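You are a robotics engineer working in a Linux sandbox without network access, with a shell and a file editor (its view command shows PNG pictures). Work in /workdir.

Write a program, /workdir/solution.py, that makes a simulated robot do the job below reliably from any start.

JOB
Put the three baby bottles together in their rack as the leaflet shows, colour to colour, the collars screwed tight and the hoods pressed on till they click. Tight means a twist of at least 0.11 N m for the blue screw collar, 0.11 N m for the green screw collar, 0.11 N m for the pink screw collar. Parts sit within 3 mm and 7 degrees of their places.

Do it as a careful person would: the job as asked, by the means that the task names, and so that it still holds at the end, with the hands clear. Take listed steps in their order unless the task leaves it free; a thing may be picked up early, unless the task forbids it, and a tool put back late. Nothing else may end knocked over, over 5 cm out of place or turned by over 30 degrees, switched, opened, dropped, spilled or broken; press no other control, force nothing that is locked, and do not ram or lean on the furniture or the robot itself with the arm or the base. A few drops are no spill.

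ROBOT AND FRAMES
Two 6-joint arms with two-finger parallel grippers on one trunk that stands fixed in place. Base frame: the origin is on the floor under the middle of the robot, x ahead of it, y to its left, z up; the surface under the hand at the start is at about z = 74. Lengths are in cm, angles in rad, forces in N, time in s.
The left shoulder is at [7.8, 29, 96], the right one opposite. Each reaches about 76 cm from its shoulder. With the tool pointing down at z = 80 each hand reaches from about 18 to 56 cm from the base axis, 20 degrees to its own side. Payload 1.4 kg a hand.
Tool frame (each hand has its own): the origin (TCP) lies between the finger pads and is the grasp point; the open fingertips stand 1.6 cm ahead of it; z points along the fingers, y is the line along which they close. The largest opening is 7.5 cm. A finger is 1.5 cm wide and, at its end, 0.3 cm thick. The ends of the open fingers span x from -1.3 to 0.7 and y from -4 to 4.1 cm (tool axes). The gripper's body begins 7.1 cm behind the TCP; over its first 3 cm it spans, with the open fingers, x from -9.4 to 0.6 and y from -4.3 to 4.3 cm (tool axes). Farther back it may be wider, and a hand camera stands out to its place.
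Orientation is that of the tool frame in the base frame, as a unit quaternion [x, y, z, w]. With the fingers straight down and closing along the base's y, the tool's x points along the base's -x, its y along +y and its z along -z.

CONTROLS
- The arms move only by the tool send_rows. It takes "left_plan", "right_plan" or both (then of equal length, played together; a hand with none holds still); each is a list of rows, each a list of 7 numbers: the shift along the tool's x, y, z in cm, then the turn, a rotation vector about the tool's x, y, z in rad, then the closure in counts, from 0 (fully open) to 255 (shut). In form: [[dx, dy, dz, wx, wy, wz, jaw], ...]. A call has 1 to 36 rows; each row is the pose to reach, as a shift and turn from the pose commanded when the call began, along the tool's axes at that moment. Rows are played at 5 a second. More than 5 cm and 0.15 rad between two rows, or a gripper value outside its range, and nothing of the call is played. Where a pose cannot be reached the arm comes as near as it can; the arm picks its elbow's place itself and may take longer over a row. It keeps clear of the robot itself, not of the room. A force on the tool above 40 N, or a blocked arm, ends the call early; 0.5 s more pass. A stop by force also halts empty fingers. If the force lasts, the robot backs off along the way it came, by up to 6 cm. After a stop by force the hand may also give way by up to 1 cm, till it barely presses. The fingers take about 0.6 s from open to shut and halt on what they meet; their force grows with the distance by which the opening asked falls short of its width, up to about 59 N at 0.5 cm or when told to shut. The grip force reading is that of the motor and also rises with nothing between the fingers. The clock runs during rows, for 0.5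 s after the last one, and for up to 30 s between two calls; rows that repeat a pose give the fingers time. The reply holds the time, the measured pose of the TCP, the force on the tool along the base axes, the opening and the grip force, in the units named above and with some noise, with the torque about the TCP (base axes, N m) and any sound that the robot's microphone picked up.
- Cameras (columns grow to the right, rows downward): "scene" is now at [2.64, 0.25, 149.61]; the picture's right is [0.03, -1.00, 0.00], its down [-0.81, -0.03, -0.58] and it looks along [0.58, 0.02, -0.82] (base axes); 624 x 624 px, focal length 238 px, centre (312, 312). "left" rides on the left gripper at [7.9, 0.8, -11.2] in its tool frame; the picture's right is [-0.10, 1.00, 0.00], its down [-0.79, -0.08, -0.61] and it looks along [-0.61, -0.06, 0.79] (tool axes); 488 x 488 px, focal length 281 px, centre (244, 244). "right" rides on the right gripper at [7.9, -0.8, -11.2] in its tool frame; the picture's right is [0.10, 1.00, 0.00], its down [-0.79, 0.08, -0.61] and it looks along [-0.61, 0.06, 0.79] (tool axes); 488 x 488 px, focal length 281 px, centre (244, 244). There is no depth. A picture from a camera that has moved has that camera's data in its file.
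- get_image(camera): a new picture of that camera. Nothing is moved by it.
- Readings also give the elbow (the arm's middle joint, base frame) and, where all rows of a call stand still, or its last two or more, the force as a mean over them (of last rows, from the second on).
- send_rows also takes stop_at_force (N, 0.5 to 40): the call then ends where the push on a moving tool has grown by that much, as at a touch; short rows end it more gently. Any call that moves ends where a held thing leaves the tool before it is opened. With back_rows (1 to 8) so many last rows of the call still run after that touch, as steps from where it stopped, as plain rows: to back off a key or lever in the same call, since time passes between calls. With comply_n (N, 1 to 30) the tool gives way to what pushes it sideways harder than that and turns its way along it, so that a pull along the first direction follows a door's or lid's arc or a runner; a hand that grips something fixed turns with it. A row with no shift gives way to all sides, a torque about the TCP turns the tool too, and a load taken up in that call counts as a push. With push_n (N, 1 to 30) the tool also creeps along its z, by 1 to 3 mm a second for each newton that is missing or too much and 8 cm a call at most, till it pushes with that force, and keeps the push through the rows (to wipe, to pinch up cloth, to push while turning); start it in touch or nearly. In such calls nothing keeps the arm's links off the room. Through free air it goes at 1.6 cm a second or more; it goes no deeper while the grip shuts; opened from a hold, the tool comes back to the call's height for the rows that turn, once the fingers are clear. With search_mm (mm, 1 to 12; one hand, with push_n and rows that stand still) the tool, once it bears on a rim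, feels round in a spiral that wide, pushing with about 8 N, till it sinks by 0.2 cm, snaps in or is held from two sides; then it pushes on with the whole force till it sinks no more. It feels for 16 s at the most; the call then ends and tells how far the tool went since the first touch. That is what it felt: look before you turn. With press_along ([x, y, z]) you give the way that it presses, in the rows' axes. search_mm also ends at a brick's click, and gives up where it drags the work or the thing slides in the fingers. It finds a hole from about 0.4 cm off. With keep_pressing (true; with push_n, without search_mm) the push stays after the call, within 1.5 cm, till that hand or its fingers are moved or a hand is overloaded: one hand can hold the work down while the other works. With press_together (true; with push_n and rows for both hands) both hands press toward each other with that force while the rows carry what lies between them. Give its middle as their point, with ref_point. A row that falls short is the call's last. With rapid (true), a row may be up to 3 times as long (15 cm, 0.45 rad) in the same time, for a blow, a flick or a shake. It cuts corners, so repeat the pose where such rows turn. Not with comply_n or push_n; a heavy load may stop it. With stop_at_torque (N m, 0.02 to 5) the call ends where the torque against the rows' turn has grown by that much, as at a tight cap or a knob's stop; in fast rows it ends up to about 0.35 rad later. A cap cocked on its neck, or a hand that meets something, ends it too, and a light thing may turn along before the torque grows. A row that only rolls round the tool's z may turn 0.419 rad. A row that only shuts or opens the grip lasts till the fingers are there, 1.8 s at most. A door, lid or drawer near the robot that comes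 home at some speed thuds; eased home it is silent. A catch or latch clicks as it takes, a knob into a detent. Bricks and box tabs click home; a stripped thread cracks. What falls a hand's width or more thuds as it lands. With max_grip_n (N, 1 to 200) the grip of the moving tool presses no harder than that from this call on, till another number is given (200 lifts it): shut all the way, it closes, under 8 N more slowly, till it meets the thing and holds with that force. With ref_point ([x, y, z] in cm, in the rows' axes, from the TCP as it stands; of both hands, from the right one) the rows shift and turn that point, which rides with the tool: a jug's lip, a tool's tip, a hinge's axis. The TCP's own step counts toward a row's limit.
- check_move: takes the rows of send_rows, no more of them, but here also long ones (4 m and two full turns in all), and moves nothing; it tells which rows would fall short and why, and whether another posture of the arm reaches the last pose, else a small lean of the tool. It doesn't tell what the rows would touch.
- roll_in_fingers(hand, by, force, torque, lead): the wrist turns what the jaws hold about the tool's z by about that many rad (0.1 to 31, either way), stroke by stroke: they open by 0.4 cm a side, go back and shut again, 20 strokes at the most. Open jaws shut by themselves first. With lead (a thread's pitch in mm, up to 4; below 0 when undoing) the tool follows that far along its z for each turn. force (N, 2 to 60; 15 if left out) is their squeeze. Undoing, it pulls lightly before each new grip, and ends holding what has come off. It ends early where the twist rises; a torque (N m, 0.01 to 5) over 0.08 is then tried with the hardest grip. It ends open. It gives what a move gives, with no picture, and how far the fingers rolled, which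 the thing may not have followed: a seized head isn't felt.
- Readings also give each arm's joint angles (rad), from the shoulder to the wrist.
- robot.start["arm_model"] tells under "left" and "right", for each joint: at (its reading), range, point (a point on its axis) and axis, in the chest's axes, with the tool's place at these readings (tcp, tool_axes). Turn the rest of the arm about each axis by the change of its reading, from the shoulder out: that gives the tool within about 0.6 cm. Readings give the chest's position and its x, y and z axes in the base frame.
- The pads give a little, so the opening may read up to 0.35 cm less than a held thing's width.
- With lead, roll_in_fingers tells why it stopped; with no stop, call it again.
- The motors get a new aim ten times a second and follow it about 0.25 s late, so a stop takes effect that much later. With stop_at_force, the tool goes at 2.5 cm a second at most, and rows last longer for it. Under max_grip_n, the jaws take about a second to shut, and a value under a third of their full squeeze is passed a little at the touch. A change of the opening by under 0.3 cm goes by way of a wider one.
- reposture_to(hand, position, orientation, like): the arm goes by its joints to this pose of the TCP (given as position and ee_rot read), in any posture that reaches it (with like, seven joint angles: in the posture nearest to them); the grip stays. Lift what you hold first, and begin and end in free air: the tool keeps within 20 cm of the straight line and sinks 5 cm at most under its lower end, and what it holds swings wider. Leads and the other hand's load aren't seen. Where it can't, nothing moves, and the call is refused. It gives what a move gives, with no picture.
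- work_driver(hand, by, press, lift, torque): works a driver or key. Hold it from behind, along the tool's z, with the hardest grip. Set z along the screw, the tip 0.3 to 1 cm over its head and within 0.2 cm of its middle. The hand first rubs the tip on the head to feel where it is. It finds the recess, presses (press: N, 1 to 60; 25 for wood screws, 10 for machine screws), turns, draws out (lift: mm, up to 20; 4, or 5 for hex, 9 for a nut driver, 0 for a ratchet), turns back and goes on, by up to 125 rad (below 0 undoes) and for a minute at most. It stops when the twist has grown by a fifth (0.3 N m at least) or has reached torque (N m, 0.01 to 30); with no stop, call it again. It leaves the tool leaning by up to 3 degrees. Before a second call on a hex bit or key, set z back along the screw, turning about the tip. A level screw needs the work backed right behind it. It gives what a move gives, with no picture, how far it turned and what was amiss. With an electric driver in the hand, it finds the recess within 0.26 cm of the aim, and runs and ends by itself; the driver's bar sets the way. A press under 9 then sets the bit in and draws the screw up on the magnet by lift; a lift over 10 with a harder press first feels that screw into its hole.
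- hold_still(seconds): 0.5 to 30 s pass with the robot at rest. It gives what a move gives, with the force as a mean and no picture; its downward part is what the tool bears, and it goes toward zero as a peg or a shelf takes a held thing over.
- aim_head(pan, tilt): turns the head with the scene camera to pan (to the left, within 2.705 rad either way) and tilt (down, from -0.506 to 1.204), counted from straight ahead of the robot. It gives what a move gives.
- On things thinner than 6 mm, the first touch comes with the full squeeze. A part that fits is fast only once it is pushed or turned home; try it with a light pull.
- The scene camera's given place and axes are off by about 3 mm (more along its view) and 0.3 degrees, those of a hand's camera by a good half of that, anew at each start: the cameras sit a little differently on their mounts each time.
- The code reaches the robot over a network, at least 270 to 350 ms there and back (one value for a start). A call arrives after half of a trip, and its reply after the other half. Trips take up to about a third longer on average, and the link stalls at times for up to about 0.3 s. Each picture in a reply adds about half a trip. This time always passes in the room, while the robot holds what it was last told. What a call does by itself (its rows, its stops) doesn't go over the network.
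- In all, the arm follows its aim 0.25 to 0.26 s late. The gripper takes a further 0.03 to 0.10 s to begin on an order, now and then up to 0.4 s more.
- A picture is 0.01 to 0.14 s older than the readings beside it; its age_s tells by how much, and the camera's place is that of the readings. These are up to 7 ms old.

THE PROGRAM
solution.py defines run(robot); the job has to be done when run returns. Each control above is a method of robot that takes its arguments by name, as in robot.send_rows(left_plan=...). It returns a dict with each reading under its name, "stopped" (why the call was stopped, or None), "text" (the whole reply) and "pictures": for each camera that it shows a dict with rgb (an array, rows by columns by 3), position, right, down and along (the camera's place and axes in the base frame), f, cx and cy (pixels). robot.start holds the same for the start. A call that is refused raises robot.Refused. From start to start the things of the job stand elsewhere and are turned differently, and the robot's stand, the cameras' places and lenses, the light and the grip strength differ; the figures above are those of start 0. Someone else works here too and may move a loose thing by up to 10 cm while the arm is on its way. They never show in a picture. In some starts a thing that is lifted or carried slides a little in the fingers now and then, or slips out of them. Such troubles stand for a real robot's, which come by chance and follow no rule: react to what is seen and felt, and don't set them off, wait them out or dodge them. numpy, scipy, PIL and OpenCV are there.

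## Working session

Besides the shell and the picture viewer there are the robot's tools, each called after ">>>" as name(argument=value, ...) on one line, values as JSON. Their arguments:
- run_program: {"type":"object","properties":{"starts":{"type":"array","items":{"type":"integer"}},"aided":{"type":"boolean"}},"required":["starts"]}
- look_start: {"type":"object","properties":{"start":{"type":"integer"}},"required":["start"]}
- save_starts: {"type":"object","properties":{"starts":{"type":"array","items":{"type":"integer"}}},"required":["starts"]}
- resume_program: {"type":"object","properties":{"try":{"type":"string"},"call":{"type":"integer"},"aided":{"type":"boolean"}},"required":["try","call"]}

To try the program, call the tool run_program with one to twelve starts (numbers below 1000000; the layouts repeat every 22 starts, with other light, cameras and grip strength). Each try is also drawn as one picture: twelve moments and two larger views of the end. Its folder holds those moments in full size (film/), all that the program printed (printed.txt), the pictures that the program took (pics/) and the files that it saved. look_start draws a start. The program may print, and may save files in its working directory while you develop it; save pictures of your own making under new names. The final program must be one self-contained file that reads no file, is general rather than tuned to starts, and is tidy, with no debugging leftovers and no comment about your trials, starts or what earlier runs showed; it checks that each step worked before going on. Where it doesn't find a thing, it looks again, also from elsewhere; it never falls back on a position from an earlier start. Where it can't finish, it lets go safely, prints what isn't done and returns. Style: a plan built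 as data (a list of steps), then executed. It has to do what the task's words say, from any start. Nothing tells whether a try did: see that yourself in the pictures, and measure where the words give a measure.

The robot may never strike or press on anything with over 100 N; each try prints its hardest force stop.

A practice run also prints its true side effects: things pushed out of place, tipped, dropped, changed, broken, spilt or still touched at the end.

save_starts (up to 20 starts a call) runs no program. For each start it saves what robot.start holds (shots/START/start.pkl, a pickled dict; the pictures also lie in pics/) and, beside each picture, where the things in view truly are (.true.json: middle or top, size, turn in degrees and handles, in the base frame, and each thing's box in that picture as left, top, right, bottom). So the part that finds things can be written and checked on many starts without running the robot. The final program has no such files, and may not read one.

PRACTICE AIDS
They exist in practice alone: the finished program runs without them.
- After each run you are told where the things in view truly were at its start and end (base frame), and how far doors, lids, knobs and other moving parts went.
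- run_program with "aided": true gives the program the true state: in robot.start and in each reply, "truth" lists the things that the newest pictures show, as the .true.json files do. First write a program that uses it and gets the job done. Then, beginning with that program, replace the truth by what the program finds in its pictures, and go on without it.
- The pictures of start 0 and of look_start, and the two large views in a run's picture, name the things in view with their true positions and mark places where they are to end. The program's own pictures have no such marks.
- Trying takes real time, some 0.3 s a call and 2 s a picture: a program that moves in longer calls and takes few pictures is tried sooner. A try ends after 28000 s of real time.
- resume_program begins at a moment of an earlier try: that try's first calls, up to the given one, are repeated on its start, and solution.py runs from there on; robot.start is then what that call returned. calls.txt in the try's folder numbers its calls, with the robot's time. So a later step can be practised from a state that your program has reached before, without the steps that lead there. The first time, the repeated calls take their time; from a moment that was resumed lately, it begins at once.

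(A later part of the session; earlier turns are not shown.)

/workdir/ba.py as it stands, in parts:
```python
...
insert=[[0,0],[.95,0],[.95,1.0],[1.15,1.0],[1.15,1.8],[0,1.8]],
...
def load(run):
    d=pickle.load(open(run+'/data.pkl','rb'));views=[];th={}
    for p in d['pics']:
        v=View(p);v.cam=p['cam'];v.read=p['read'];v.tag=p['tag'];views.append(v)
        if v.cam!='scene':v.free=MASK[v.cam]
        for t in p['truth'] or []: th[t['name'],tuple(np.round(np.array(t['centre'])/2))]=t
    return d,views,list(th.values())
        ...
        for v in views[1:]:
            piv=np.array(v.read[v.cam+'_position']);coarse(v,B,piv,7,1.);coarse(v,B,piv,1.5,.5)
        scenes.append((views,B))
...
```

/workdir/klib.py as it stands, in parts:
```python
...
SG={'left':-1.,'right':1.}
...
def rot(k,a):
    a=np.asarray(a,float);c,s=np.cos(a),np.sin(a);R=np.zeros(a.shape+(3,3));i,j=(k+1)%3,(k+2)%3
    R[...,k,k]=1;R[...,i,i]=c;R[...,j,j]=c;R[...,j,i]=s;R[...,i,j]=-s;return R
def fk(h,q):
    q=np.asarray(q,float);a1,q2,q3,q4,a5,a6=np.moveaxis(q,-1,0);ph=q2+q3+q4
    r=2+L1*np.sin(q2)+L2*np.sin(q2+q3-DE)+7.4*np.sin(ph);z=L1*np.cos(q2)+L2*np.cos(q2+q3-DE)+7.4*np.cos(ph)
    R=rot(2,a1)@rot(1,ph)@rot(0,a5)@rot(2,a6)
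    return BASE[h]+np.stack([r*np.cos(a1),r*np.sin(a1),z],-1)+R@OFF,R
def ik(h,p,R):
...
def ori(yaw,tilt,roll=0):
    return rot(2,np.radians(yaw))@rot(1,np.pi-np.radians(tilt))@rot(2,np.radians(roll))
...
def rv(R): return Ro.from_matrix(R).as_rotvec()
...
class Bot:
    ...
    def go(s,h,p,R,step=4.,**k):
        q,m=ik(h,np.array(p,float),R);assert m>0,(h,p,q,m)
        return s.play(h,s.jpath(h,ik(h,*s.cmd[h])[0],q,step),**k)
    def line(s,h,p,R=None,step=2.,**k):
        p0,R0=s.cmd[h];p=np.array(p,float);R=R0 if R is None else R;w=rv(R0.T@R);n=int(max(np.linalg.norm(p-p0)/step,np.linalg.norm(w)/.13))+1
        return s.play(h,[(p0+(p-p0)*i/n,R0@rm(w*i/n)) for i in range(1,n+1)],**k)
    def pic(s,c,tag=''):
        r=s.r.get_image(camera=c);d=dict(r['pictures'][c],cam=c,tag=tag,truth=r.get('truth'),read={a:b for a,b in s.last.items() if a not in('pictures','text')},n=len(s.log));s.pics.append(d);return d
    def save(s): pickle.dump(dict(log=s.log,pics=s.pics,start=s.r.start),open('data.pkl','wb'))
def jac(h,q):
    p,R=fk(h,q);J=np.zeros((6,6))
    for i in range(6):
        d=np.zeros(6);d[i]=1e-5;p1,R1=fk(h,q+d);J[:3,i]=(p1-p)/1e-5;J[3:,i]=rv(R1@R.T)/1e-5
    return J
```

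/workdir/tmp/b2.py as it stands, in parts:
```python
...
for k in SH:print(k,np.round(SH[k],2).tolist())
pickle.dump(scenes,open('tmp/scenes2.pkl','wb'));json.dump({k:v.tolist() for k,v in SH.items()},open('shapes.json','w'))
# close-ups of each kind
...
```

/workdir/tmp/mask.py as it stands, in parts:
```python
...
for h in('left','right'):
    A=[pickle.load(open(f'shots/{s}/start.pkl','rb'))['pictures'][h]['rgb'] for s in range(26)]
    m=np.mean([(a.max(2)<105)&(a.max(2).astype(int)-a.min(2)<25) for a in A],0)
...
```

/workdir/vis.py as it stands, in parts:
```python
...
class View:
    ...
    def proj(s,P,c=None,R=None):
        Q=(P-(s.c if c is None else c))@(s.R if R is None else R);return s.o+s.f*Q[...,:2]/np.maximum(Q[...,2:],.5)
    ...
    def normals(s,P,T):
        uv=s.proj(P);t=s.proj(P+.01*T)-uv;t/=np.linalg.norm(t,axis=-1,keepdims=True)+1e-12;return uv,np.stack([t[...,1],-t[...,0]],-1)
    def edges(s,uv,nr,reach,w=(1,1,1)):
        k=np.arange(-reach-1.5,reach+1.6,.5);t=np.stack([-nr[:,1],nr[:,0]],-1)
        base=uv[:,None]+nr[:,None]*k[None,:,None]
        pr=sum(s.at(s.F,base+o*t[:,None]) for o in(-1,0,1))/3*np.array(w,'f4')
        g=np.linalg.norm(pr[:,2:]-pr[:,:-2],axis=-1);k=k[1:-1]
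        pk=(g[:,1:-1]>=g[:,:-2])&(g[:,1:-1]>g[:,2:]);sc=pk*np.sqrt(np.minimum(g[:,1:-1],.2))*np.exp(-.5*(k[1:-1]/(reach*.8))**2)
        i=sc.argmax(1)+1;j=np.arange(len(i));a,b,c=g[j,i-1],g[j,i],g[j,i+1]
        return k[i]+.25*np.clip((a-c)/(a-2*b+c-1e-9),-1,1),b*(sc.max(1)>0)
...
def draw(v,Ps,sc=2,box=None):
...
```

View /workdir/tmp/a.png

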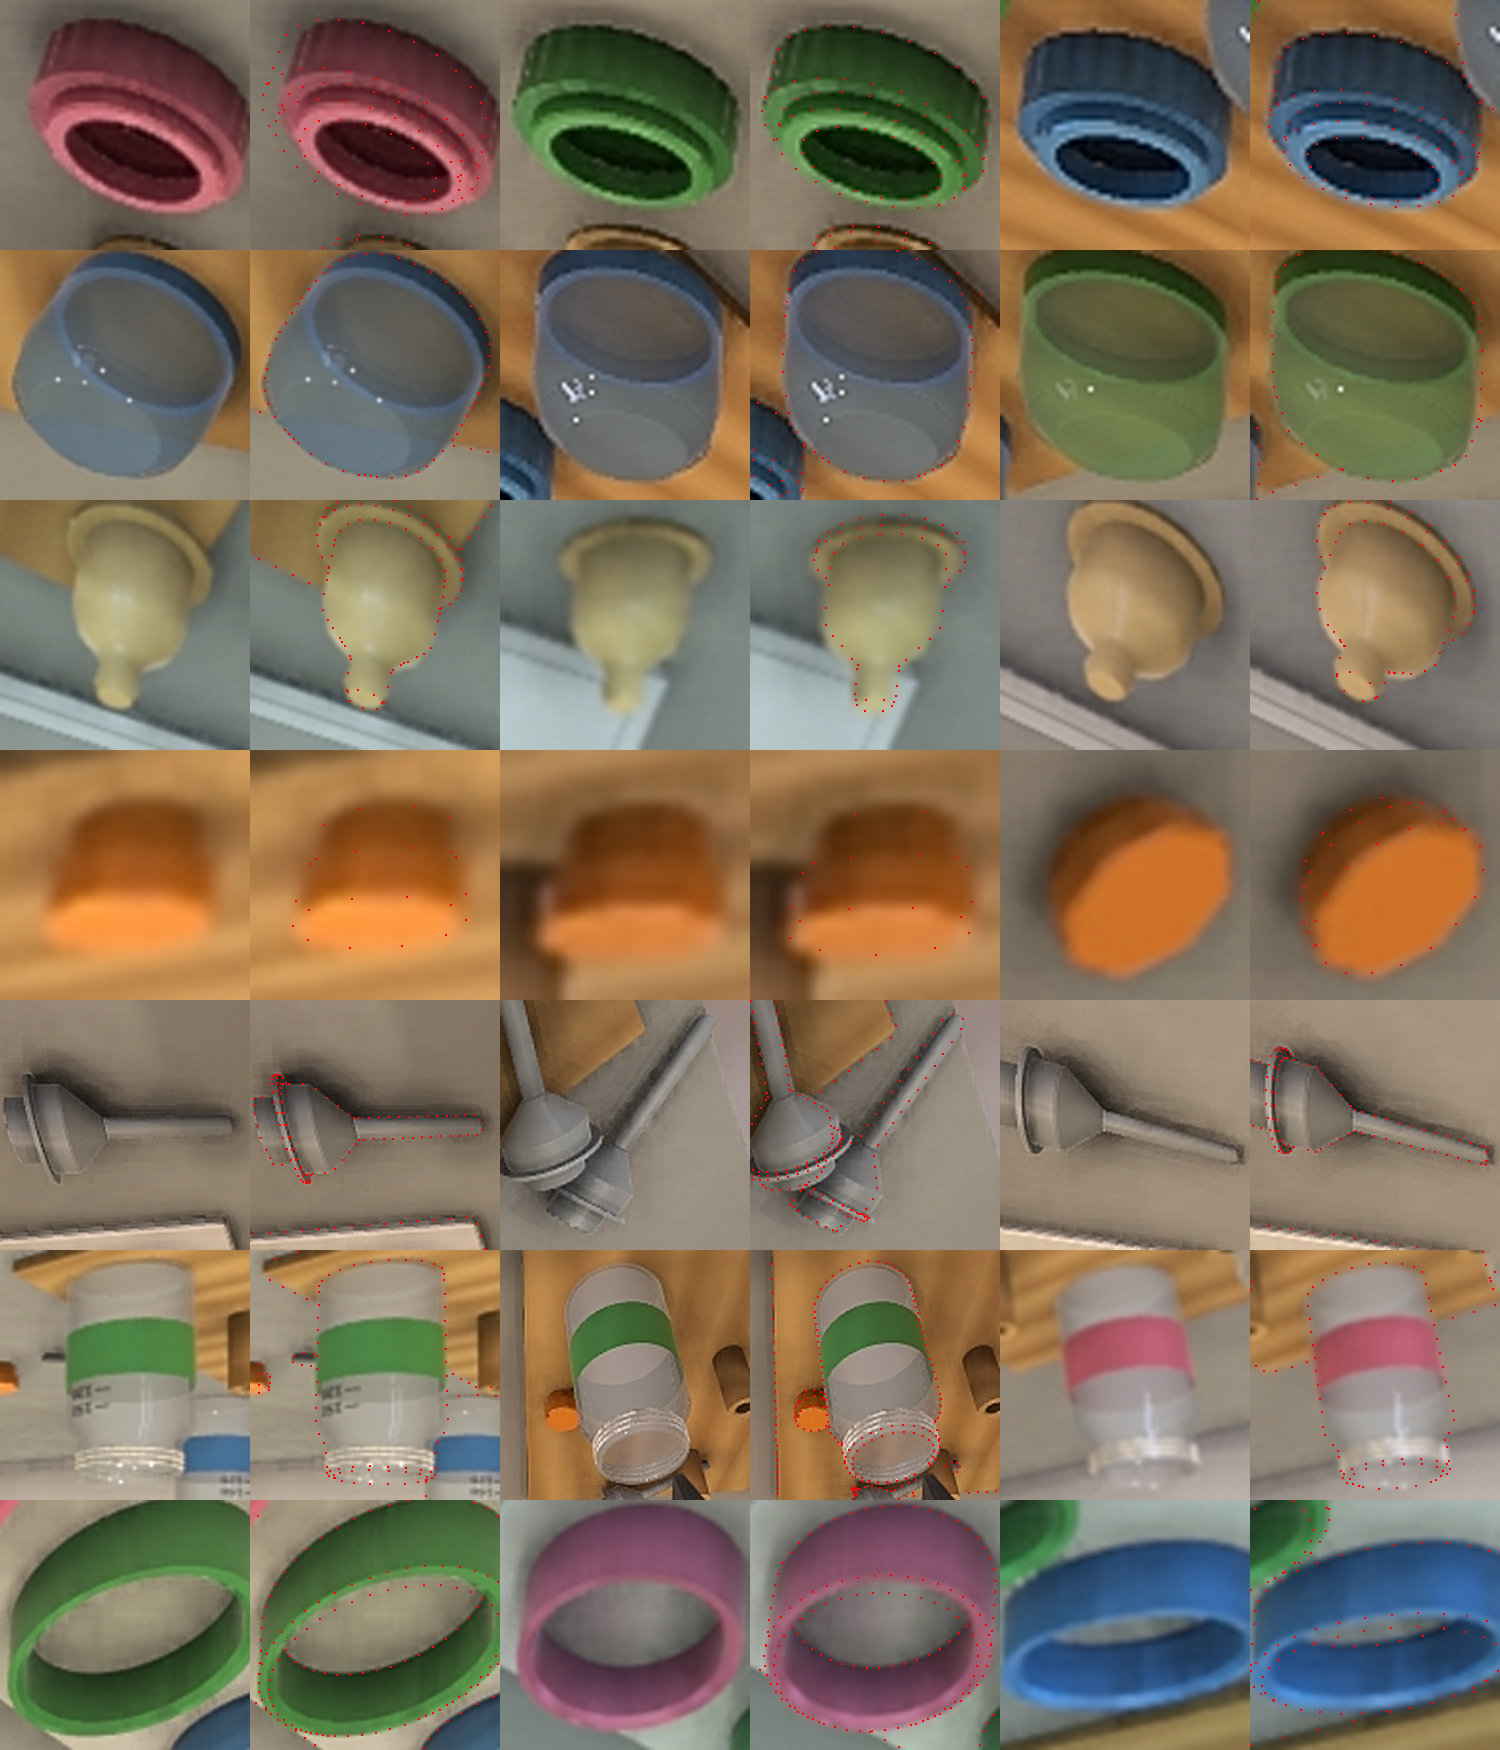

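```bash
cd /workdir; cat > tmp/e1.py <<'E'
import sys; sys.path.insert(0,'/workdir')
from ba import *
scenes=pickle.load(open('tmp/scenes2.pkl','rb'))
def feats(h,q):
    J=jac(h,q);p,R=fk(h,q)
    # gravity moments of three lumped masses
    com=p+R@np.array([-4.4,0,-11]);Jc=J[:3]+np.cross(J[3:].T,com-p).T
    g=-Jc[2]/10
    return J,p,R,g
for views,B in scenes:
  for h in SG:
    D=[]
    for v in views:
        if v.cam==h and v.np>170:
            p=np.array(v.read[h+'_position']);Rt=Ro.from_quat(v.read[h+'_ee_rot']).as_matrix();dR=v.R@v.R0.T
            q=ik(h,p,Rt)[0];D.append((q,np.r_[v.c+dR@(p-v.c0)-p,rv(dR)]))
    for name in('off','off+g','off+g+tool','+base'):
        A=[];y=[]
        for q,e in D:
            J,p,R,g=feats(h,q);a=[J*.1]
            if 'g' in name or 'base' in name:a.append(J*g*.03)
            if 'tool' in name or 'base' in name:a.append(np.vstack([R,0*R])*2)
            if 'base' in name:a.append(np.vstack([np.eye(3),0*R])*2)
            W=np.array([10,10,10,250,250,250.])[:,None];A.append(np.hstack(a)*W);y.append(e*W[:,0])
        A=np.vstack(A);y=np.concatenate(y);w=np.ones(len(y))
        for it in range(8):
            x=np.linalg.solve(A.T@(A*w[:,None])+np.eye(A.shape[1]),A.T@(w*y));r=(y-A@x).reshape(-1,6);w=np.repeat(1/(1+(r**2).mean(1)/2),6)
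        print(h[0],name,'res mm/deg',np.median(abs(r),0)*1.48*[1,1,1,.23,.23,.23],'off',np.degrees(x[:6]*.1).round(1),'g',np.degrees(x[6:12]*.03).round(1),x[12:]*2)
E
python3 tmp/e1.py
```

```text
l off res mm/deg [4.17 4.86 7.21 1.49 0.38 0.25] off [ 0.5  4.3 -5.2  6.1 -0.4  0.9] g [] []
l off+g res mm/deg [2.6  4.74 4.95 1.   0.45 0.25] off [ 0.6  6.9 -3.7  5.4 -0.4  0.9] g [ 0.  -0.7 -0.6  3.3 -0.1 -0. ] []
l off+g+tool res mm/deg [2.95 4.36 4.89 1.09 0.39 0.31] off [ 0.3  6.  -4.2  5.  -0.6  0.7] g [ 0.  -0.6  0.1  2.4  1.7 -0. ] [-0.54  0.16 -0.12]
l +base res mm/deg [1.81 2.89 2.41 0.9  0.5  0.33] off [-0.2  0.4  0.2  4.1 -0.7  0.3] g [ 0.  -0.1  0.1  1.8  4.2 -0. ] [-0.67  0.08  0.17  1.48 -0.22  0.07]
r off res mm/deg [2.11 2.52 2.75 0.24 0.26 0.13] off [ 0.8 -2.4  3.4 -3.9  1.2 -0.5] g [] []
r off+g res mm/deg [1.77 2.64 1.89 0.17 0.37 0.14] off [ 0.8 -4.8  4.3 -4.   1.2 -0.5] g [ 0.   0.6 -0.3  0.3 -0.3  0. ] []
r off+g+tool res mm/deg [1.29 2.27 1.82 0.2  0.28 0.12] off [ 0.9 -4.8  4.4 -3.3  1.2 -0.5] g [ 0.   0.6 -0.7  1.3 -0.9  0. ] [ 0.35 -0.06  0.44]
r +base res mm/deg [0.58 1.28 2.06 0.13 0.22 0.13] off [ 0.4 -2.2  1.5 -2.8  1.  -0.9] g [ 0.   0.3 -0.3  0.5 -0.2  0. ] [ 0.01 -0.03 -0.05 -0.83  0.04 -0.37]
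l off res mm/deg [1.49 1.14 1.77 0.45 0.15 0.16] off [ 0.2  1.1 -0.9  1.5 -0.4  2.7] g [] []
l off+g res mm/deg [1.76 1.08 1.07 0.4  0.27 0.17] off [ 0.2  1.7 -4.1  1.7 -0.4  2.7] g [ 0.  -0.1  1.1 -0.3  1.  -0. ] []
l off+g+tool res mm/deg [1.23 1.21 0.88 0.42 0.23 0.19] off [ 0.1  2.  -4.4  2.  -0.4  2.6] g [ 0.  -0.2  1.  -0.1  0.8 -0. ] [0.16 0.07 0.12]
l +base res mm/deg [0.98 1.14 0.78 0.3  0.17 0.21] off [ 0.2 -0.4 -1.4  1.7 -0.4  2.7] g [ 0.   0.1  0.5  0.1  0.9 -0. ] [ 0.11  0.01 -0.11  0.58 -0.33 -0.33]
r off res mm/deg [1.18 1.88 1.78 0.22 0.22 0.17] off [ 0.5 -1.5  2.3 -2.  -0.  -2.5] g [] []
r off+g res mm/deg [0.86 2.11 1.43 0.17 0.19 0.16] off [ 0.5 -3.3  3.6 -2.2 -0.  -2.5] g [ 0.   0.4 -0.4  0.5  1.1  0. ] []
r off+g+tool res mm/deg [0.81 2.01 1.25 0.23 0.14 0.19] off [ 0.3 -2.7  3.3 -1.8 -0.1 -2.7] g [ 0.   0.4 -0.7  0.9  0.2  0. ] [0.34 0.13 0.1 ]
r +base res mm/deg [0.45 1.06 1.32 0.19 0.15 0.18] off [-0.1 -0.6  0.9 -1.5 -0.2 -3. ] g [-0.   0.1 -0.2  0.2  0.7 -0. ] [ 0.1   0.13 -0.22 -0.66  0.06 -0.16]
l off res mm/deg [2.57 2.12 3.71 1.   0.32 0.25] off [ 0.6  1.  -1.1  2.3  0.3  0.2] g [] []
l off+g res mm/deg [1.29 1.71 2.25 0.93 0.6  0.14] off [ 0.6  2.  -6.3  2.3  0.2  0.1] g [ 0.  -0.3  1.8 -0.   1.  -0. ] []
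l off+g+tool res mm/deg [1.81 2.35 1.7  1.01 0.59 0.18] off [ 0.4  1.9 -5.9  1.8  0.1 -0.1] g [ 0.  -0.2  1.9 -0.3  1.7 -0. ] [-0.21  0.16 -0.19]
l +base res mm/deg [0.81 2.3  1.67 0.79 0.44 0.15] off [ 0.7  0.2 -3.   0.8  0.1  0.2] g [-0.  -0.1  1.6  0.1  1.9 -0. ] [-0.29  0.13 -0.48  0.34 -0.43 -0.02]
r off res mm/deg [2.15 2.66 2.31 0.4  0.33 0.17] off [ 0.6 -0.9  1.   0.5  1.6  0.3] g [] []
r off+g res mm/deg [0.91 2.1  0.88 0.51 0.46 0.17] off [ 0.6 -2.1 -1.9  0.3  1.7  0.3] g [-0.   0.2  1.   0.1  1.2  0. ] []
r off+g+tool res mm/deg [1.66 2.02 1.24 0.4  0.33 0.19] off [ 0.7 -0.6 -1.9  0.   1.6  0.3] g [-0.   0.1  1.  -0.4 -0.3  0. ] [ 0.12 -0.11 -0.55]
r +base res mm/deg [1.85 1.94 1.37 0.41 0.27 0.2 ] off [ 0.6 -1.5 -0.1  0.3  1.6  0.3] g [-0.   0.3  0.3 -0.1 -0.5  0. ] [ 0.28 -0.18 -0.85  0.29  0.3  -0.43]
l off res mm/deg [2.16 2.9  2.16 0.46 0.26 0.26] off [ 0.4  2.  -2.7  3.2  0.6  6.7] g [] []
l off+g res mm/deg [1.88 3.12 1.55 0.33 0.23 0.21] off [ 0.4  3.4 -6.   3.3  0.7  6.7] g [-0.  -0.3  1.1 -0.3  1.2  0. ] []
l off+g+tool res mm/deg [1.27 3.49 1.46 0.39 0.27 0.22] off [ 0.3  3.6 -5.5  3.   0.6  6.6] g [-0.  -0.3  1.  -0.2  1.   0. ] [ 0.03  0.04 -0.19]
l +base res mm/deg [0.8  1.24 1.31 0.3  0.17 0.19] off [ 0.9 -0.4 -2.6  3.4  0.8  7.3] g [-0.   0.1  0.7  0.1  0.7  0. ] [ 0.05 -0.21  0.27  0.84 -0.55 -0.09]
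r off res mm/deg [1.22 2.13 0.32 0.34 0.16 0.22] off [-0.5  0.7 -0.6  1.2 -0.5 -0.8] g [] []
r off+g res mm/deg [1.28 2.08 0.54 0.27 0.15 0.19] off [-0.5  1.2 -1.6  1.3 -0.5 -0.8] g [ 0.  -0.1  0.3 -0.2  0.9 -0. ] []
r off+g+tool res mm/deg [0.93 2.24 0.59 0.18 0.19 0.18] off [-0.6  1.  -1.4  1.1 -0.5 -0.9] g [ 0.  -0.1  0.5 -0.4  1.6 -0. ] [-0.16  0.07 -0.04]
r +base res mm/deg [0.27 0.5  0.78 0.23 0.07 0.22] off [ 0.  -1.   0.1  0.9 -0.4 -0.3] g [-0.   0.1  0.2  0.3  1.2  0. ] [-0.04  0.08  0.26  0.56 -0.25  0.12]
```

```bash
cd /workdir; cat > tmp/e2.py <<'E'
import sys; sys.path.insert(0,'/workdir')
from ba import *
scenes=pickle.load(open('tmp/scenes2.pkl','rb'))
for si,h in((0,'left'),(2,'left'),(2,'right')):
    views,B=scenes[si];L=[]
    for v in views:
        if v.cam==h and v.np>190:
            p=np.array(v.read[h+'_position']);Rt=Ro.from_quat(v.read[h+'_ee_rot']).as_matrix();dR=v.R@v.R0.T
            q=ik(h,p,Rt)[0];e=np.r_[v.c+dR@(p-v.c0)-p,rv(dR)];J=jac(h,q)
            com=p+Rt@np.array([-4.4,0,-11]);g=-(J[:3]+np.cross(J[3:].T,com-p).T)[2]
            L.append((q[4],f"q {q} dq {np.degrees(np.linalg.solve(J,e)).round(1)} wrist {np.degrees(np.linalg.solve(J[3:,3:],e[3:])).round(1)} dp {rot(2,-q[0])@e[:3]} g45 {g[3:5].round(1)}"))
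    print(si,h);print('\n'.join(x[1] for x in sorted(L)))
E
python3 tmp/e2.py
```

```text
0 left
q [-0.93  0.46  1.36  0.84 -0.49 -0.74] dq [ 0.3  3.6 -5.5  8.2 -1.1  0.6] wrist [ 6.5 -1.3  0.3] dp [-1.07  0.62 -0.69] g45 [5.7 2.4]
q [-0.89  0.53  1.34  0.7  -0.33 -0.52] dq [ 0.2  4.6 -8.3 10.7 -1.3  0.1] wrist [ 7.1 -1.4 -0.1] dp [-0.84  0.54 -0.62] g45 [6.9 1.5]
q [-0.75  0.81  0.81  1.1  -0.26 -0.41] dq [  0.9   6.3 -10.2   9.7  -1.2   1.1] wrist [ 6.  -1.6  0.3] dp [-0.81  1.27 -0.98] g45 [5.2 1.3]
q [-0.45  0.03  2.05  0.63 -0.23 -0.48] dq [ 1.7  4.  -3.5  4.8  0.3  2.2] wrist [ 5.6 -0.4  0.6] dp [-0.49  1.04 -0.85] g45 [5.4 1.2]
q [ 0.01  0.45  1.56  0.99 -0.18 -0.92] dq [ 0.3  4.2 -5.6  6.4  0.1  0.4] wrist [5.1 0.1 0.1] dp [-0.29  0.19 -0.32] g45 [1.7 1. ]
q [-0.3   0.41  1.42  1.24 -0.11 -0.91] dq [ 1.3  4.6 -5.6  5.9 -0.2  1.7] wrist [ 5.1 -0.3  0.4] dp [-0.22  0.98 -0.35] g45 [0.9 0.6]
q [-0.14  0.25  1.64  1.12 -0.07 -0.46] dq [ 0.6  4.1 -4.4  5.1  0.1  0.9] wrist [4.8 0.  0.3] dp [-0.21  0.39 -0.26] g45 [1.7 0.4]
q [-0.14  0.25  1.65  1.13 -0.07 -0.45] dq [ 0.7  4.5 -4.8  5.4  0.2  1.1] wrist [5.2 0.1 0.4] dp [-0.18  0.4  -0.28] g45 [1.4 0.4]
q [-0.6   0.7   0.95  1.08 -0.    0.08] dq [  0.1   8.4 -14.1  12.2  -1.8   0.5] wrist [ 6.6 -1.9  0.4] dp [-0.16  0.63 -0.65] g45 [5.3 0. ]
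q [-0.19  0.47  1.5   1.09  0.02  0.08] dq [ 0.6  4.5 -5.5  6.1  0.1  1. ] wrist [5.  0.1 0.5] dp [-0.21  0.41 -0.28] g45 [ 1.1 -0.1]
q [-0.69  0.46  1.42  0.98  0.15  0.59] dq [-0.1  5.1 -6.1  6.8 -1.4  0.2] wrist [ 5.8 -1.4  0.3] dp [-0.27  0.37 -0.94] g45 [ 3.7 -0.8]
q [-0.68  0.46  1.36  0.98  0.16  0.61] dq [ 0.4  4.5 -5.   6.  -1.   1. ] wrist [ 5.4 -1.1  0.7] dp [-0.4   0.62 -1.09] g45 [ 4.3 -0.9]
q [0.03 0.45 1.46 0.74 0.35 0.45] dq [ 0.3  4.7 -8.9  5.4  0.7  0.6] wrist [1.1 0.6 0.3] dp [1.67 0.1  0.76] g45 [ 5.9 -1.7]
q [-0.42  0.12  1.91  0.85  0.41  1.06] dq [ 0.7  4.9 -7.4  9.6 -0.5  0.8] wrist [ 6.8 -0.7  0.1] dp [-0.38  0.59  0.25] g45 [ 3.2 -2.2]
q [-0.34  0.89  0.68  1.29  0.44  1.13] dq [ -0.6  11.8 -22.2  16.6  -2.1   0.1] wrist [ 6.4 -1.9  0.7] dp [-0.24  0.07 -0.44] g45 [ 3.6 -2.3]
q [-0.34  0.95  0.58  1.28  0.45  1.14] dq [ -0.7  12.3 -23.7  17.7  -2.8   0.3] wrist [ 6.5 -2.6  1. ] dp [-0.61  0.17 -0.59] g45 [ 4.1 -2.3]
q [-0.33  0.78  0.9   1.13  0.5   1.  ] dq [ -0.6   7.1 -13.1  11.4  -2.4   0.4] wrist [ 5.7 -2.2  1. ] dp [-0.17  0.19 -0.38] g45 [ 3.9 -2.6]
2 left
q [-0.93  0.47  1.35  0.85 -0.49 -0.74] dq [0.6 0.6 0.2 1.7 0.4 0.4] wrist [ 2.8  0.1 -0.2] dp [-0.77  0.42 -0.84] g45 [5.6 2.4]
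q [-0.9   0.53  1.34  0.7  -0.33 -0.52] dq [ 0.1  1.2 -1.1  3.  -0.5 -0.3] wrist [ 3.1 -0.6 -0.4] dp [-0.75  0.23 -0.81] g45 [6.9 1.5]
q [-0.75  0.8   0.84  1.08 -0.26 -0.41] dq [ 0.7  2.9 -5.1  5.4  0.   0. ] wrist [ 3.4 -0.3 -0.6] dp [-0.56  0.64 -0.34] g45 [5.2 1.3]
q [-0.45  0.03  2.05  0.64 -0.24 -0.48] dq [1.1 0.4 0.2 1.3 0.8 0.5] wrist [ 2.1  0.3 -0.6] dp [-0.69  0.47 -0.49] g45 [5.3 1.2]
q [-0.31  0.39  1.43  1.24 -0.11 -0.91] dq [ 0.5  1.5 -2.   2.7  0.3 -0.2] wrist [ 2.3  0.3 -0.7] dp [-0.27  0.23 -0.02] g45 [1.  0.6]
q [-0.14  0.26  1.64  1.14 -0.07 -0.45] dq [ 0.8  0.9 -1.3  2.3  1.   0.2] wrist [ 2.   0.9 -0.6] dp [-0.42  0.18  0.13] g45 [1.4 0.4]
q [-0.15  0.26  1.63  1.12 -0.07 -0.45] dq [ 0.8  1.  -1.2  2.2  1.   0.3] wrist [ 2.   0.9 -0.5] dp [-0.39  0.19  0.05] g45 [1.6 0.4]
q [-0.19  0.47  1.5   1.09  0.02  0.08] dq [ 0.9  1.6 -2.3  3.   0.9  0.5] wrist [ 2.2  0.8 -0.5] dp [-0.25  0.37  0.08] g45 [ 1.1 -0.1]
q [-0.69  0.46  1.41  0.99  0.15  0.58] dq [-0.6  1.8 -1.7  2.4 -2.  -1.2] wrist [ 2.6 -1.9 -0.6] dp [-0.38  0.1  -0.57] g45 [ 3.6 -0.8]
q [-0.68  0.46  1.36  1.    0.16  0.6 ] dq [-0.   2.1 -3.1  3.8 -0.8 -0.4] wrist [ 2.8 -0.8 -0.3] dp [-0.33  0.19 -0.17] g45 [ 4.1 -0.8]
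q [-0.43  0.13  1.91  0.85  0.4   1.05] dq [0.6 0.5 0.3 0.8 0.1 0.3] wrist [ 1.4 -0.1 -0.4] dp [-0.5   0.36 -0.52] g45 [ 3.2 -2.1]
q [-0.34  0.87  0.72  1.25  0.44  1.12] dq [ 0.1  3.6 -7.2  5.6 -0.9 -0.2] wrist [ 2.  -0.9 -0.3] dp [-0.1   0.36  0.  ] g45 [ 3.7 -2.3]
q [-0.34  0.96  0.55  1.33  0.45  1.14] dq [  0.5   5.5 -10.5   7.4  -0.2   0.2] wrist [ 2.2 -0.4 -0.3] dp [-0.14  0.56 -0.19] g45 [ 3.7 -2.3]
q [-0.33  0.78  0.92  1.12  0.5   1.  ] dq [-0.1  2.  -4.3  4.2 -1.2 -0.3] wrist [ 1.9 -1.2 -0.2] dp [-0.2   0.26  0.12] g45 [ 3.9 -2.6]
2 right
q [ 0.57  0.41  1.58  0.91 -0.22 -0.57] dq [ 0.8 -1.5  2.4 -1.3  2.3  0.5] wrist [-0.3  2.1 -0.3] dp [-0.53 -0.06 -0.11] g45 [3.2 1.2]
q [ 0.56  0.45  1.53  0.95 -0.22 -0.57] dq [ 1.1 -1.   1.1 -0.1  2.4  1. ] wrist [ 0.2  2.2 -0.1] dp [-0.47  0.13  0.13] g45 [2.8 1.2]
q [ 0.14  0.35  1.68  0.79 -0.21 -0.65] dq [ 0.2 -0.3 -0.4  1.5  1.2 -0. ] wrist [ 0.9  1.2 -0.2] dp [-0.4  -0.23  0.27] g45 [4.  1.1]
q [ 0.4   0.84  0.93  1.18 -0.01 -0.11] dq [ 0.1 -0.2 -0.2  1.2  0.8 -0.1] wrist [ 0.7  0.8 -0.2] dp [-0.37 -0.16  0.29] g45 [2.6 0.1]
q [0.21 0.36 1.76 0.77 0.02 0.09] dq [ 0.6 -1.   0.9  0.4  1.   0.2] wrist [ 0.3  0.8 -0.3] dp [-0.54  0.1   0.22] g45 [ 3.3 -0.1]
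q [ 0.45  0.13  2.17  0.08  0.02 -0.04] dq [ 0.4 -1.7  2.4 -0.6  1.7 -0. ] wrist [ 0.1  1.5 -0.3] dp [-0.94 -0.23 -0.18] g45 [ 9.  -0.1]
q [0.75 0.56 1.32 1.01 0.09 0.38] dq [ 0.8 -0.8  0.8  0.8  1.9  0.5] wrist [ 0.7  1.7 -0.3] dp [-0.61  0.08  0.17] g45 [ 3.2 -0.5]
q [0.75 0.59 1.28 1.04 0.09 0.39] dq [ 0.9 -0.8  0.7  0.9  1.9  0.6] wrist [ 0.7  1.7 -0.3] dp [-0.6   0.19  0.2 ] g45 [ 3.1 -0.5]
q [0.78 0.25 1.77 0.54 0.14 0.25] dq [ 0.6 -1.3  1.9  0.1  1.7 -0.1] wrist [ 0.6  1.3 -0.6] dp [-0.94 -0.03 -0.18] g45 [ 7.1 -0.7]
```

```bash
cd /workdir; cat > solution.py <<'E'
import sys; sys.path.insert(0,'/workdir')
from klib import *
def run(robot):
    b=Bot(robot);b.verbose=False
    b.last=robot.aim_head(pan=-.6,tilt=.9)
    h='right'
    cam=np.array(b.pic('scene')['position'])
    p=np.array([32,-10,122.]);c=p-np.array([0,8,0]);d=c-cam;d/=np.linalg.norm(d)
    z=np.array([.45,.9,0]);z-=d*(z@d);z/=np.linalg.norm(z)
    b.last=robot.aim_head(pan=float(np.arctan2(d[1],d[0])),tilt=float(-np.arcsin(d[2])))
    for x in (d,np.cross(z,d),np.cross(d,z),-d):
        R=np.stack([x,np.cross(z,x),z],1);q,m=ik(h,p,R);print(q,m)
        if m>0:
            for jaw in(0,255):
                b.go(h,p,R,jaw=jaw,hold=4);b.pic('scene')
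    for jaw in (0,50,100,150,200,230,255):
        r=b.line(h,p,jaw=jaw,hold=3);print(jaw,r['right_grip_width'],r['right_grasp_force']);b.pic(h)
    b.save()
E
```

```text
(no output)
```

>>> run_program(starts=[41])

```text
start 41: the program ran to its end; ended at 37 s after 25 calls; force stops 0; side effects: none; picture: runs/006_start41/film.png
truly, at the start (base frame, cm): blue baby bottle middle [40.2, 12.3, 78.9], turned 144.0 degrees; vent tube middle [39.3, 6.4, 75.3], turned 15.0 degrees; vent insert middle [61.4, 12.7, 74.9], turned -46.0 degrees; bottle teat middle [59.7, -4.6, 76.3], turned -10.0 degrees; green baby bottle middle [54.4, 43.6, 79.7], turned 24.0 degrees; vent tube middle [33.5, 42.1, 75.7], turned -37.0 degrees; vent insert middle [42.8, 19.8, 74.9], turned 76.0 degrees; bottle teat middle [37.4, -9.4, 76.3], turned -110.0 degrees; vent tube middle [48.3, 20.4, 76.1], turned 168.0 degrees; bottle teat middle [61.1, 3.4, 76.3], turned -32.0 degrees; blue screw collar middle [56.1, -37.8, 76.1], turned -115.0 degrees; blue teat hood middle [79.1, -38.6, 76.4], turned 152.0 degrees; green screw collar middle [34.6, -19.6, 76.1], turned -42.0 degrees; green teat hood middle [48.4, -18.1, 77.2], turned -30.0 degrees; pink screw collar middle [45.4, -42.0, 75.7], turned 137.0 degrees; pink teat hood middle [32.5, -2.1, 76.4], turned 2.0 degrees
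truly, at the end (base frame, cm): blue baby bottle middle [40.2, 12.3, 78.9], turned 144.0 degrees; vent tube middle [39.3, 6.4, 75.3], turned 15.0 degrees; vent insert middle [61.4, 12.7, 74.9], turned -46.0 degrees; bottle teat middle [59.7, -4.6, 76.3], turned -10.0 degrees; green baby bottle middle [54.4, 43.6, 79.7], turned 24.0 degrees; vent tube middle [33.5, 42.1, 75.7], turned -37.0 degrees; vent insert middle [42.8, 19.8, 74.9], turned 76.0 degrees; bottle teat middle [37.4, -9.4, 76.3], turned -110.0 degrees; pink baby bottle middle [52.1, 52.4, 78.9], turned -30.0 degrees; vent tube middle [48.3, 20.4, 76.1], turned 168.0 degrees; bottle teat middle [61.1, 3.4, 76.3], turned -32.0 degrees; blue screw collar middle [56.1, -37.8, 76.1], turned -115.0 degrees; blue teat hood middle [79.1, -38.6, 76.4], turned 152.0 degrees; green screw collar middle [34.6, -19.6, 76.1], turned -42.0 degrees; green teat hood middle [48.4, -18.1, 77.2], turned -30.0 degrees; pink screw collar middle [45.4, -42.0, 75.7], turned 137.0 degrees
[ 0.38 -0.67  2.17  0.04 -0.75 -0.85] 0.7874612686915392
[ 0.17 -0.48  2.08 -0.06 -0.96  0.73] 0.5769293110513278
[ 0.36 -0.7   2.43 -0.19 -0.77 -2.42] -0.3650183794227404
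[ 0.16 -0.49  2.33 -0.3  -0.97  2.3 ] -0.23884068233603983
0 7.49 0.0
50 6.02 0.0
100 4.59 0.0
150 3.12 0.1
200 1.59 0.2
230 0.8 0.1
255 0.0 40.3
```

```bash
cd /workdir; cat > tmp/g.py <<'E'
import sys,glob; sys.path.insert(0,'/workdir')
from ba import *
d,views,_=load(sorted(glob.glob('runs/*_start41'))[-1]);ims=[]
for v in views[1:]:
    if v.cam!='scene':continue
    p=np.array(v.read['right_position']);R=Ro.from_quat(v.read['right_ee_rot']).as_matrix();ax=0 if abs(R[:,0]@v.R[:,2])<.5 else 1
    s=16;a=np.arange(-14,14,1/s);z=np.arange(4,-30,-1/s);A,Z=np.meshgrid(a,z);P=p+A[...,None]*R[:,ax]+Z[...,None]*R[:,2]-(ax==1)*3*R[:,0]
    im=cv2.remap((255*(v.rgb[...,::-1]/255.)**.55).astype('u1'),v.proj(P).astype('f4'),None,cv2.INTER_CUBIC)
    for i in range(-14,14,2):
        for j in range(4,-30,-2):cv2.circle(im,((i+14)*s,(4-j)*s),2 if i==0 or j%10==0 else 1,(0,0,255),-1)
    cv2.putText(im,'xy'[ax]+str(((v.c-p)@R).round()),(5,20),0,.6,(255,0,0),2);ims.append(im)
while len(ims)%3:ims.append(ims[0]*0)
cv2.imwrite('tmp/a.png',np.vstack([np.hstack(ims[i:i+3]) for i in range(0,len(ims),3)]))
E
python3 tmp/g.py
```

```text
(no output)
```

View /workdir/tmp/a.png

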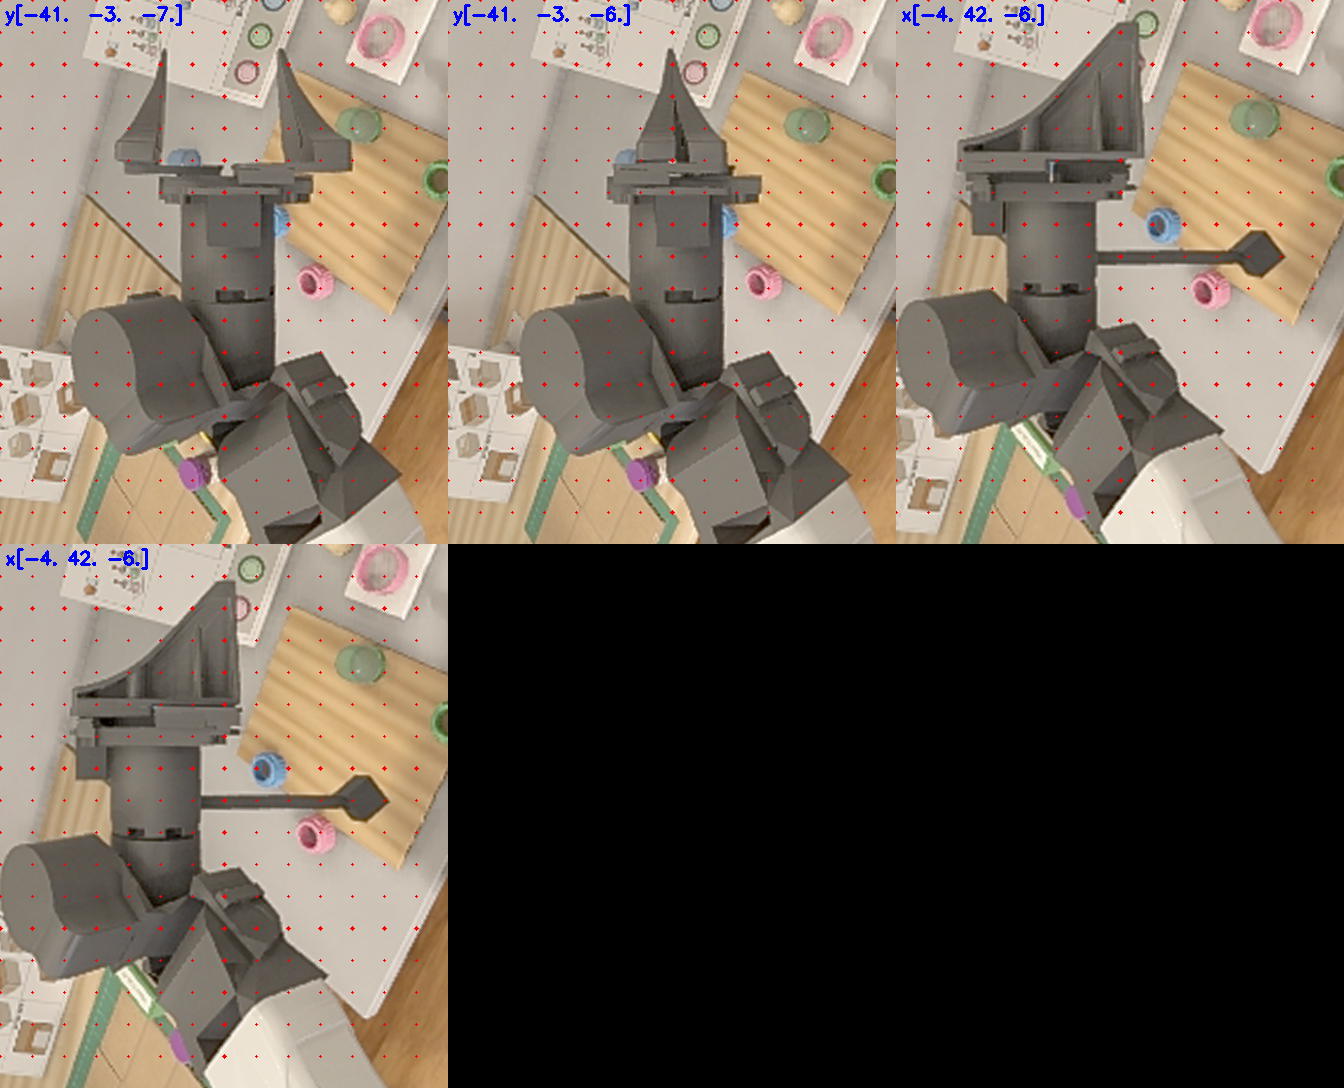

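```bash
cd /workdir
python3 - <<'E'
import sys; sys.path.insert(0,'/workdir')
from klib import *
yaw=np.arange(-150,151,2.)
for z in (84.5,88,93):
  print('z',z,' tilt:',*['%11d'%t for t in(0,10,15,20,25,30,40,50,60,70)])
  for r in (40,44,48,52,55,58,62,66):
    s=''
    for t in (0,10,15,20,25,30,40,50,60,70):
        q,m=ik('right',np.array([6+r,-30,z]),ori(yaw,t+0*yaw,0*yaw));ok=(m>.06)&(q[:,2]>.5)
        s+=' %4d(%4d)%s'%(ok.sum()*2,yaw[ok].max() if ok.any() else 0,' ' if ok[75] else '*')
    print('  r',r,'     ',s)
E
```

```text
z 84.5  tilt:           0          10          15          20          25          30          40          50          60          70
  r 40         242( 120)   234( 116)   226( 112)   222( 110)   218( 108)   210( 104)   198(  98)   186(  92)   170(  84)   158(  78) 
  r 44         238( 118)   230( 114)   226( 112)   222( 110)   218( 108)   214( 106)   202( 100)   186(  92)   174(  86)   162(  80) 
  r 48         168( 118)*  230( 114)   226( 112)   222( 110)   214( 106)   202( 100)   190(  94)   178(  88)   170(  84)   162(  80) 
  r 52          44( 118)*    0(   0)*  150(  74)   162(  80)   166(  82)   166(  82)   166(  82)   166(  82)   162(  80)   158(  78) 
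  r 55           0(   0)*    0(   0)*    0(   0)*   66(  32)   110(  54)   130(  64)   142(  70)   146(  72)   150(  74)   150(  74) 
  r 58           0(   0)*    0(   0)*    0(   0)*    0(   0)*    0(   0)*   82(  40)   118(  58)   130(  64)   138(  68)   142(  70) 
  r 62           0(   0)*    0(   0)*    0(   0)*    0(   0)*    0(   0)*    0(   0)*   70(  34)   102(  50)   118(  58)   126(  62) 
  r 66           0(   0)*    0(   0)*    0(   0)*    0(   0)*    0(   0)*    0(   0)*    0(   0)*   62(  30)    90(  44)   106(  52) 
z 88  tilt:           0          10          15          20          25          30          40          50          60          70
  r 40         242( 120)   234( 116)   226( 112)   222( 110)   218( 108)   210( 104)   198(  98)   186(  92)   170(  84)   158(  78) 
  r 44         238( 118)   230( 114)   226( 112)   222( 110)   218( 108)   214( 106)   194(  96)   182(  90)   174(  86)   162(  80) 
  r 48         116( 118)*  230( 114)   222( 110)   202( 100)   194(  96)   186(  92)   178(  88)   174(  86)   166(  82)   158(  78) 
  r 52           8( 118)*    0(   0)*   82(  40)   134(  66)   150(  74)   154(  76)   158(  78)   158(  78)   158(  78)   154(  76) 
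  r 55           0(   0)*    0(   0)*    0(   0)*    0(   0)*   90(  44)   114(  56)   134(  66)   142(  70)   146(  72)   146(  72) 
  r 58           0(   0)*    0(   0)*    0(   0)*    0(   0)*    0(   0)*   58(  28)   106(  52)   126(  62)   134(  66)   138(  68) 
  r 62           0(   0)*    0(   0)*    0(   0)*    0(   0)*    0(   0)*    0(   0)*   58(  28)    94(  46)   114(  56)   126(  62) 
  r 66           0(   0)*    0(   0)*    0(   0)*    0(   0)*    0(   0)*    0(   0)*    0(   0)*   50(  24)    86(  42)   106(  52) 
z 93  tilt:           0          10          15          20          25          30          40          50          60          70
  r 40         242( 120)   234( 116)   226( 112)   222( 110)   214( 106)   202( 100)   190(  94)   178(  88)   170(  84)   158(  78) 
  r 44         132( 118)*  230( 114)   214( 106)   198(  98)   190(  94)   186(  92)   178(  88)   170(  84)   166(  82)   158(  78) 
  r 48          24( 118)*  102(  50)   150(  74)   158(  78)   162(  80)   162(  80)   162(  80)   162(  80)   158(  78)   154(  76) 
  r 52           0(   0)*    0(   0)*    0(   0)*   66(  32)   110(  54)   130(  64)   146(  72)   150(  74)   150(  74)   150(  74) 
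  r 55           0(   0)*    0(   0)*    0(   0)*    0(   0)*    6(   2)    82(  40)   118(  58)   134(  66)   138(  68)   142(  70) 
  r 58           0(   0)*    0(   0)*    0(   0)*    0(   0)*    0(   0)*    0(   0)*   90(  44)   114(  56)   126(  62)   134(  66) 
  r 62           0(   0)*    0(   0)*    0(   0)*    0(   0)*    0(   0)*    0(   0)*    0(   0)*   82(  40)   106(  52)   122(  60) 
  r 66           0(   0)*    0(   0)*    0(   0)*    0(   0)*    0(   0)*    0(   0)*    0(   0)*   22(  10)    78(  38)    98(  48) 
```

```bash
cd /workdir; cat > tmp/f1.py <<'E'
import sys,glob; sys.path.insert(0,'/workdir')
from ba import *
V=[]
def mk(p,st,h,key):
    v=View(p);Rt=Ro.from_quat(st[h+'_ee_rot']).as_matrix();v.c=Rt.T@(v.c-st[h+'_position']);v.R=Rt.T@v.R;v.w=st[h+'_grip_width'];v.h=h;v.key=key;return v
for s in range(26):
    st=pickle.load(open(f'shots/{s}/start.pkl','rb'))
    for h in SG:V.append(mk(st['pictures'][h],st,h,(s,h)))
d=pickle.load(open(glob.glob('runs/*_start41')[0]+'/data.pkl','rb'))
for p in d['pics']:
    if p['cam']=='right':V.append(mk(p,p['read'],'right',(41,'right')))
nom={}
for h in SG:
    nom[h]=np.mean([v.c for v in V[:52] if v.h==h],0),Ro.from_matrix([v.R for v in V[:52] if v.h==h]).mean().as_matrix();print(h,nom[h][0].round(3).tolist(),rv(nom[h][1]).round(4).tolist())
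for v in V:v.R=nom[v.h][1];v.w=7.5 if v.w>7.4 else v.w
C={v.key:np.zeros(3) for v in V};keys=list(C)
X=np.array([[.6,3.2,-5.],[.6,1.6,-2.2],[.6,.8,-.3],[.6,.3,1.6],[.6,0,1.6],[-.9,0,1.5],[-3,0,-1],[-5.5,0,-3.5]]);X0=X.copy()
def pts(v,sg):
    out=[]
    for i in range(len(X)-1):
        n=max(2,int(np.linalg.norm(X[i+1]-X[i])/.25));out+=[(i,(k+.5)/n) for k in range(n)]
    i=np.array([o[0] for o in out]);t=np.array([o[1] for o in out])[:,None];m=np.array([1,sg,1])
    return (X[i]*(1-t)+X[i+1]*t+[0,v.w/2,0])*m,(X[i+1]-X[i])[i]*m,i,t,m
for reach in(10,10,8,6,6,4,4,3,3,2,2,2):
    N=X.size+3*len(keys);H=np.zeros((N,N));g=np.zeros(N);R=[]
    for v in V:
        v.c=nom[v.h][0]+C[v.key]
        for sg in(-1,1):
            if v.w<2.5:continue
            P,T,i,t,m=pts(v,sg);uv,n=v.normals(P,T);e,s=v.edges(uv,n,reach,(1,.3,.3));w=(s>.1)/(1+(e/(.3*reach))**2)**2/.5**2;R.append(abs(e))
            G=np.stack([((v.proj(P+1e-3*a)-uv)*n).sum(1)*1e3 for a in np.eye(3)],1);S=np.zeros((len(P),)+X.shape);j=np.arange(len(P));S[j,i]+=G*m*(1-t);S[j,i+1]+=G*m*t
            J=np.hstack([S.reshape(len(P),-1),-G]);ix=np.r_[np.arange(X.size),X.size+3*keys.index(v.key)+np.arange(3)];H[np.ix_(ix,ix)]+=J.T@(J*w[:,None]);g[ix]+=J.T@(w*e)
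    p=np.r_[np.full(X.size,1/.1**2),np.full(3*len(keys),1/.15**2)];p[[4*3+1,4*3+2,3*3+2]]=1e6;H+=np.diag(p);g+=p*np.r_[(X0-X).ravel(),-np.concatenate([C[k] for k in keys])]
    x=np.linalg.solve(H,g);X+=x[:X.size].reshape(-1,3)
    for k,kk in enumerate(keys):C[kk]+=x[X.size+3*k:][:3]
print(np.median(np.concatenate(R)),X.round(2).tolist());A=np.array([C[k] for k in keys[:52]]);print(A[::2].mean(0),A[1::2].mean(0),A.std(0))
ims=[draw(v,[pts(v,1)[0],pts(v,-1)[0]],1,(0,170,488,488)) for v in V[:3]+V[-6:]]
cv2.imwrite('tmp/a.png',np.vstack([np.hstack(ims[i:i+3]) for i in(0,3,6)]))
E
python3 tmp/f1.py
```

```text
left [7.909, 0.773, -11.314] [-0.4961, -0.5475, 1.6017]
right [7.916, -0.761, -11.208] [-0.5332, -0.4838, 1.4157]
0.6071219891309738 [[0.51, 2.64, -5.24], [0.53, 1.36, -2.3], [0.62, 0.57, -0.4], [0.51, 0.39, 1.6], [0.77, 0.0, 1.6], [-0.67, -0.05, 1.48], [-3.39, 0.32, -0.86], [-5.11, 0.0, -3.5]]
[0.   0.05 0.03] [-0.01 -0.01 -0.03] [0.13 0.11 0.12]
```

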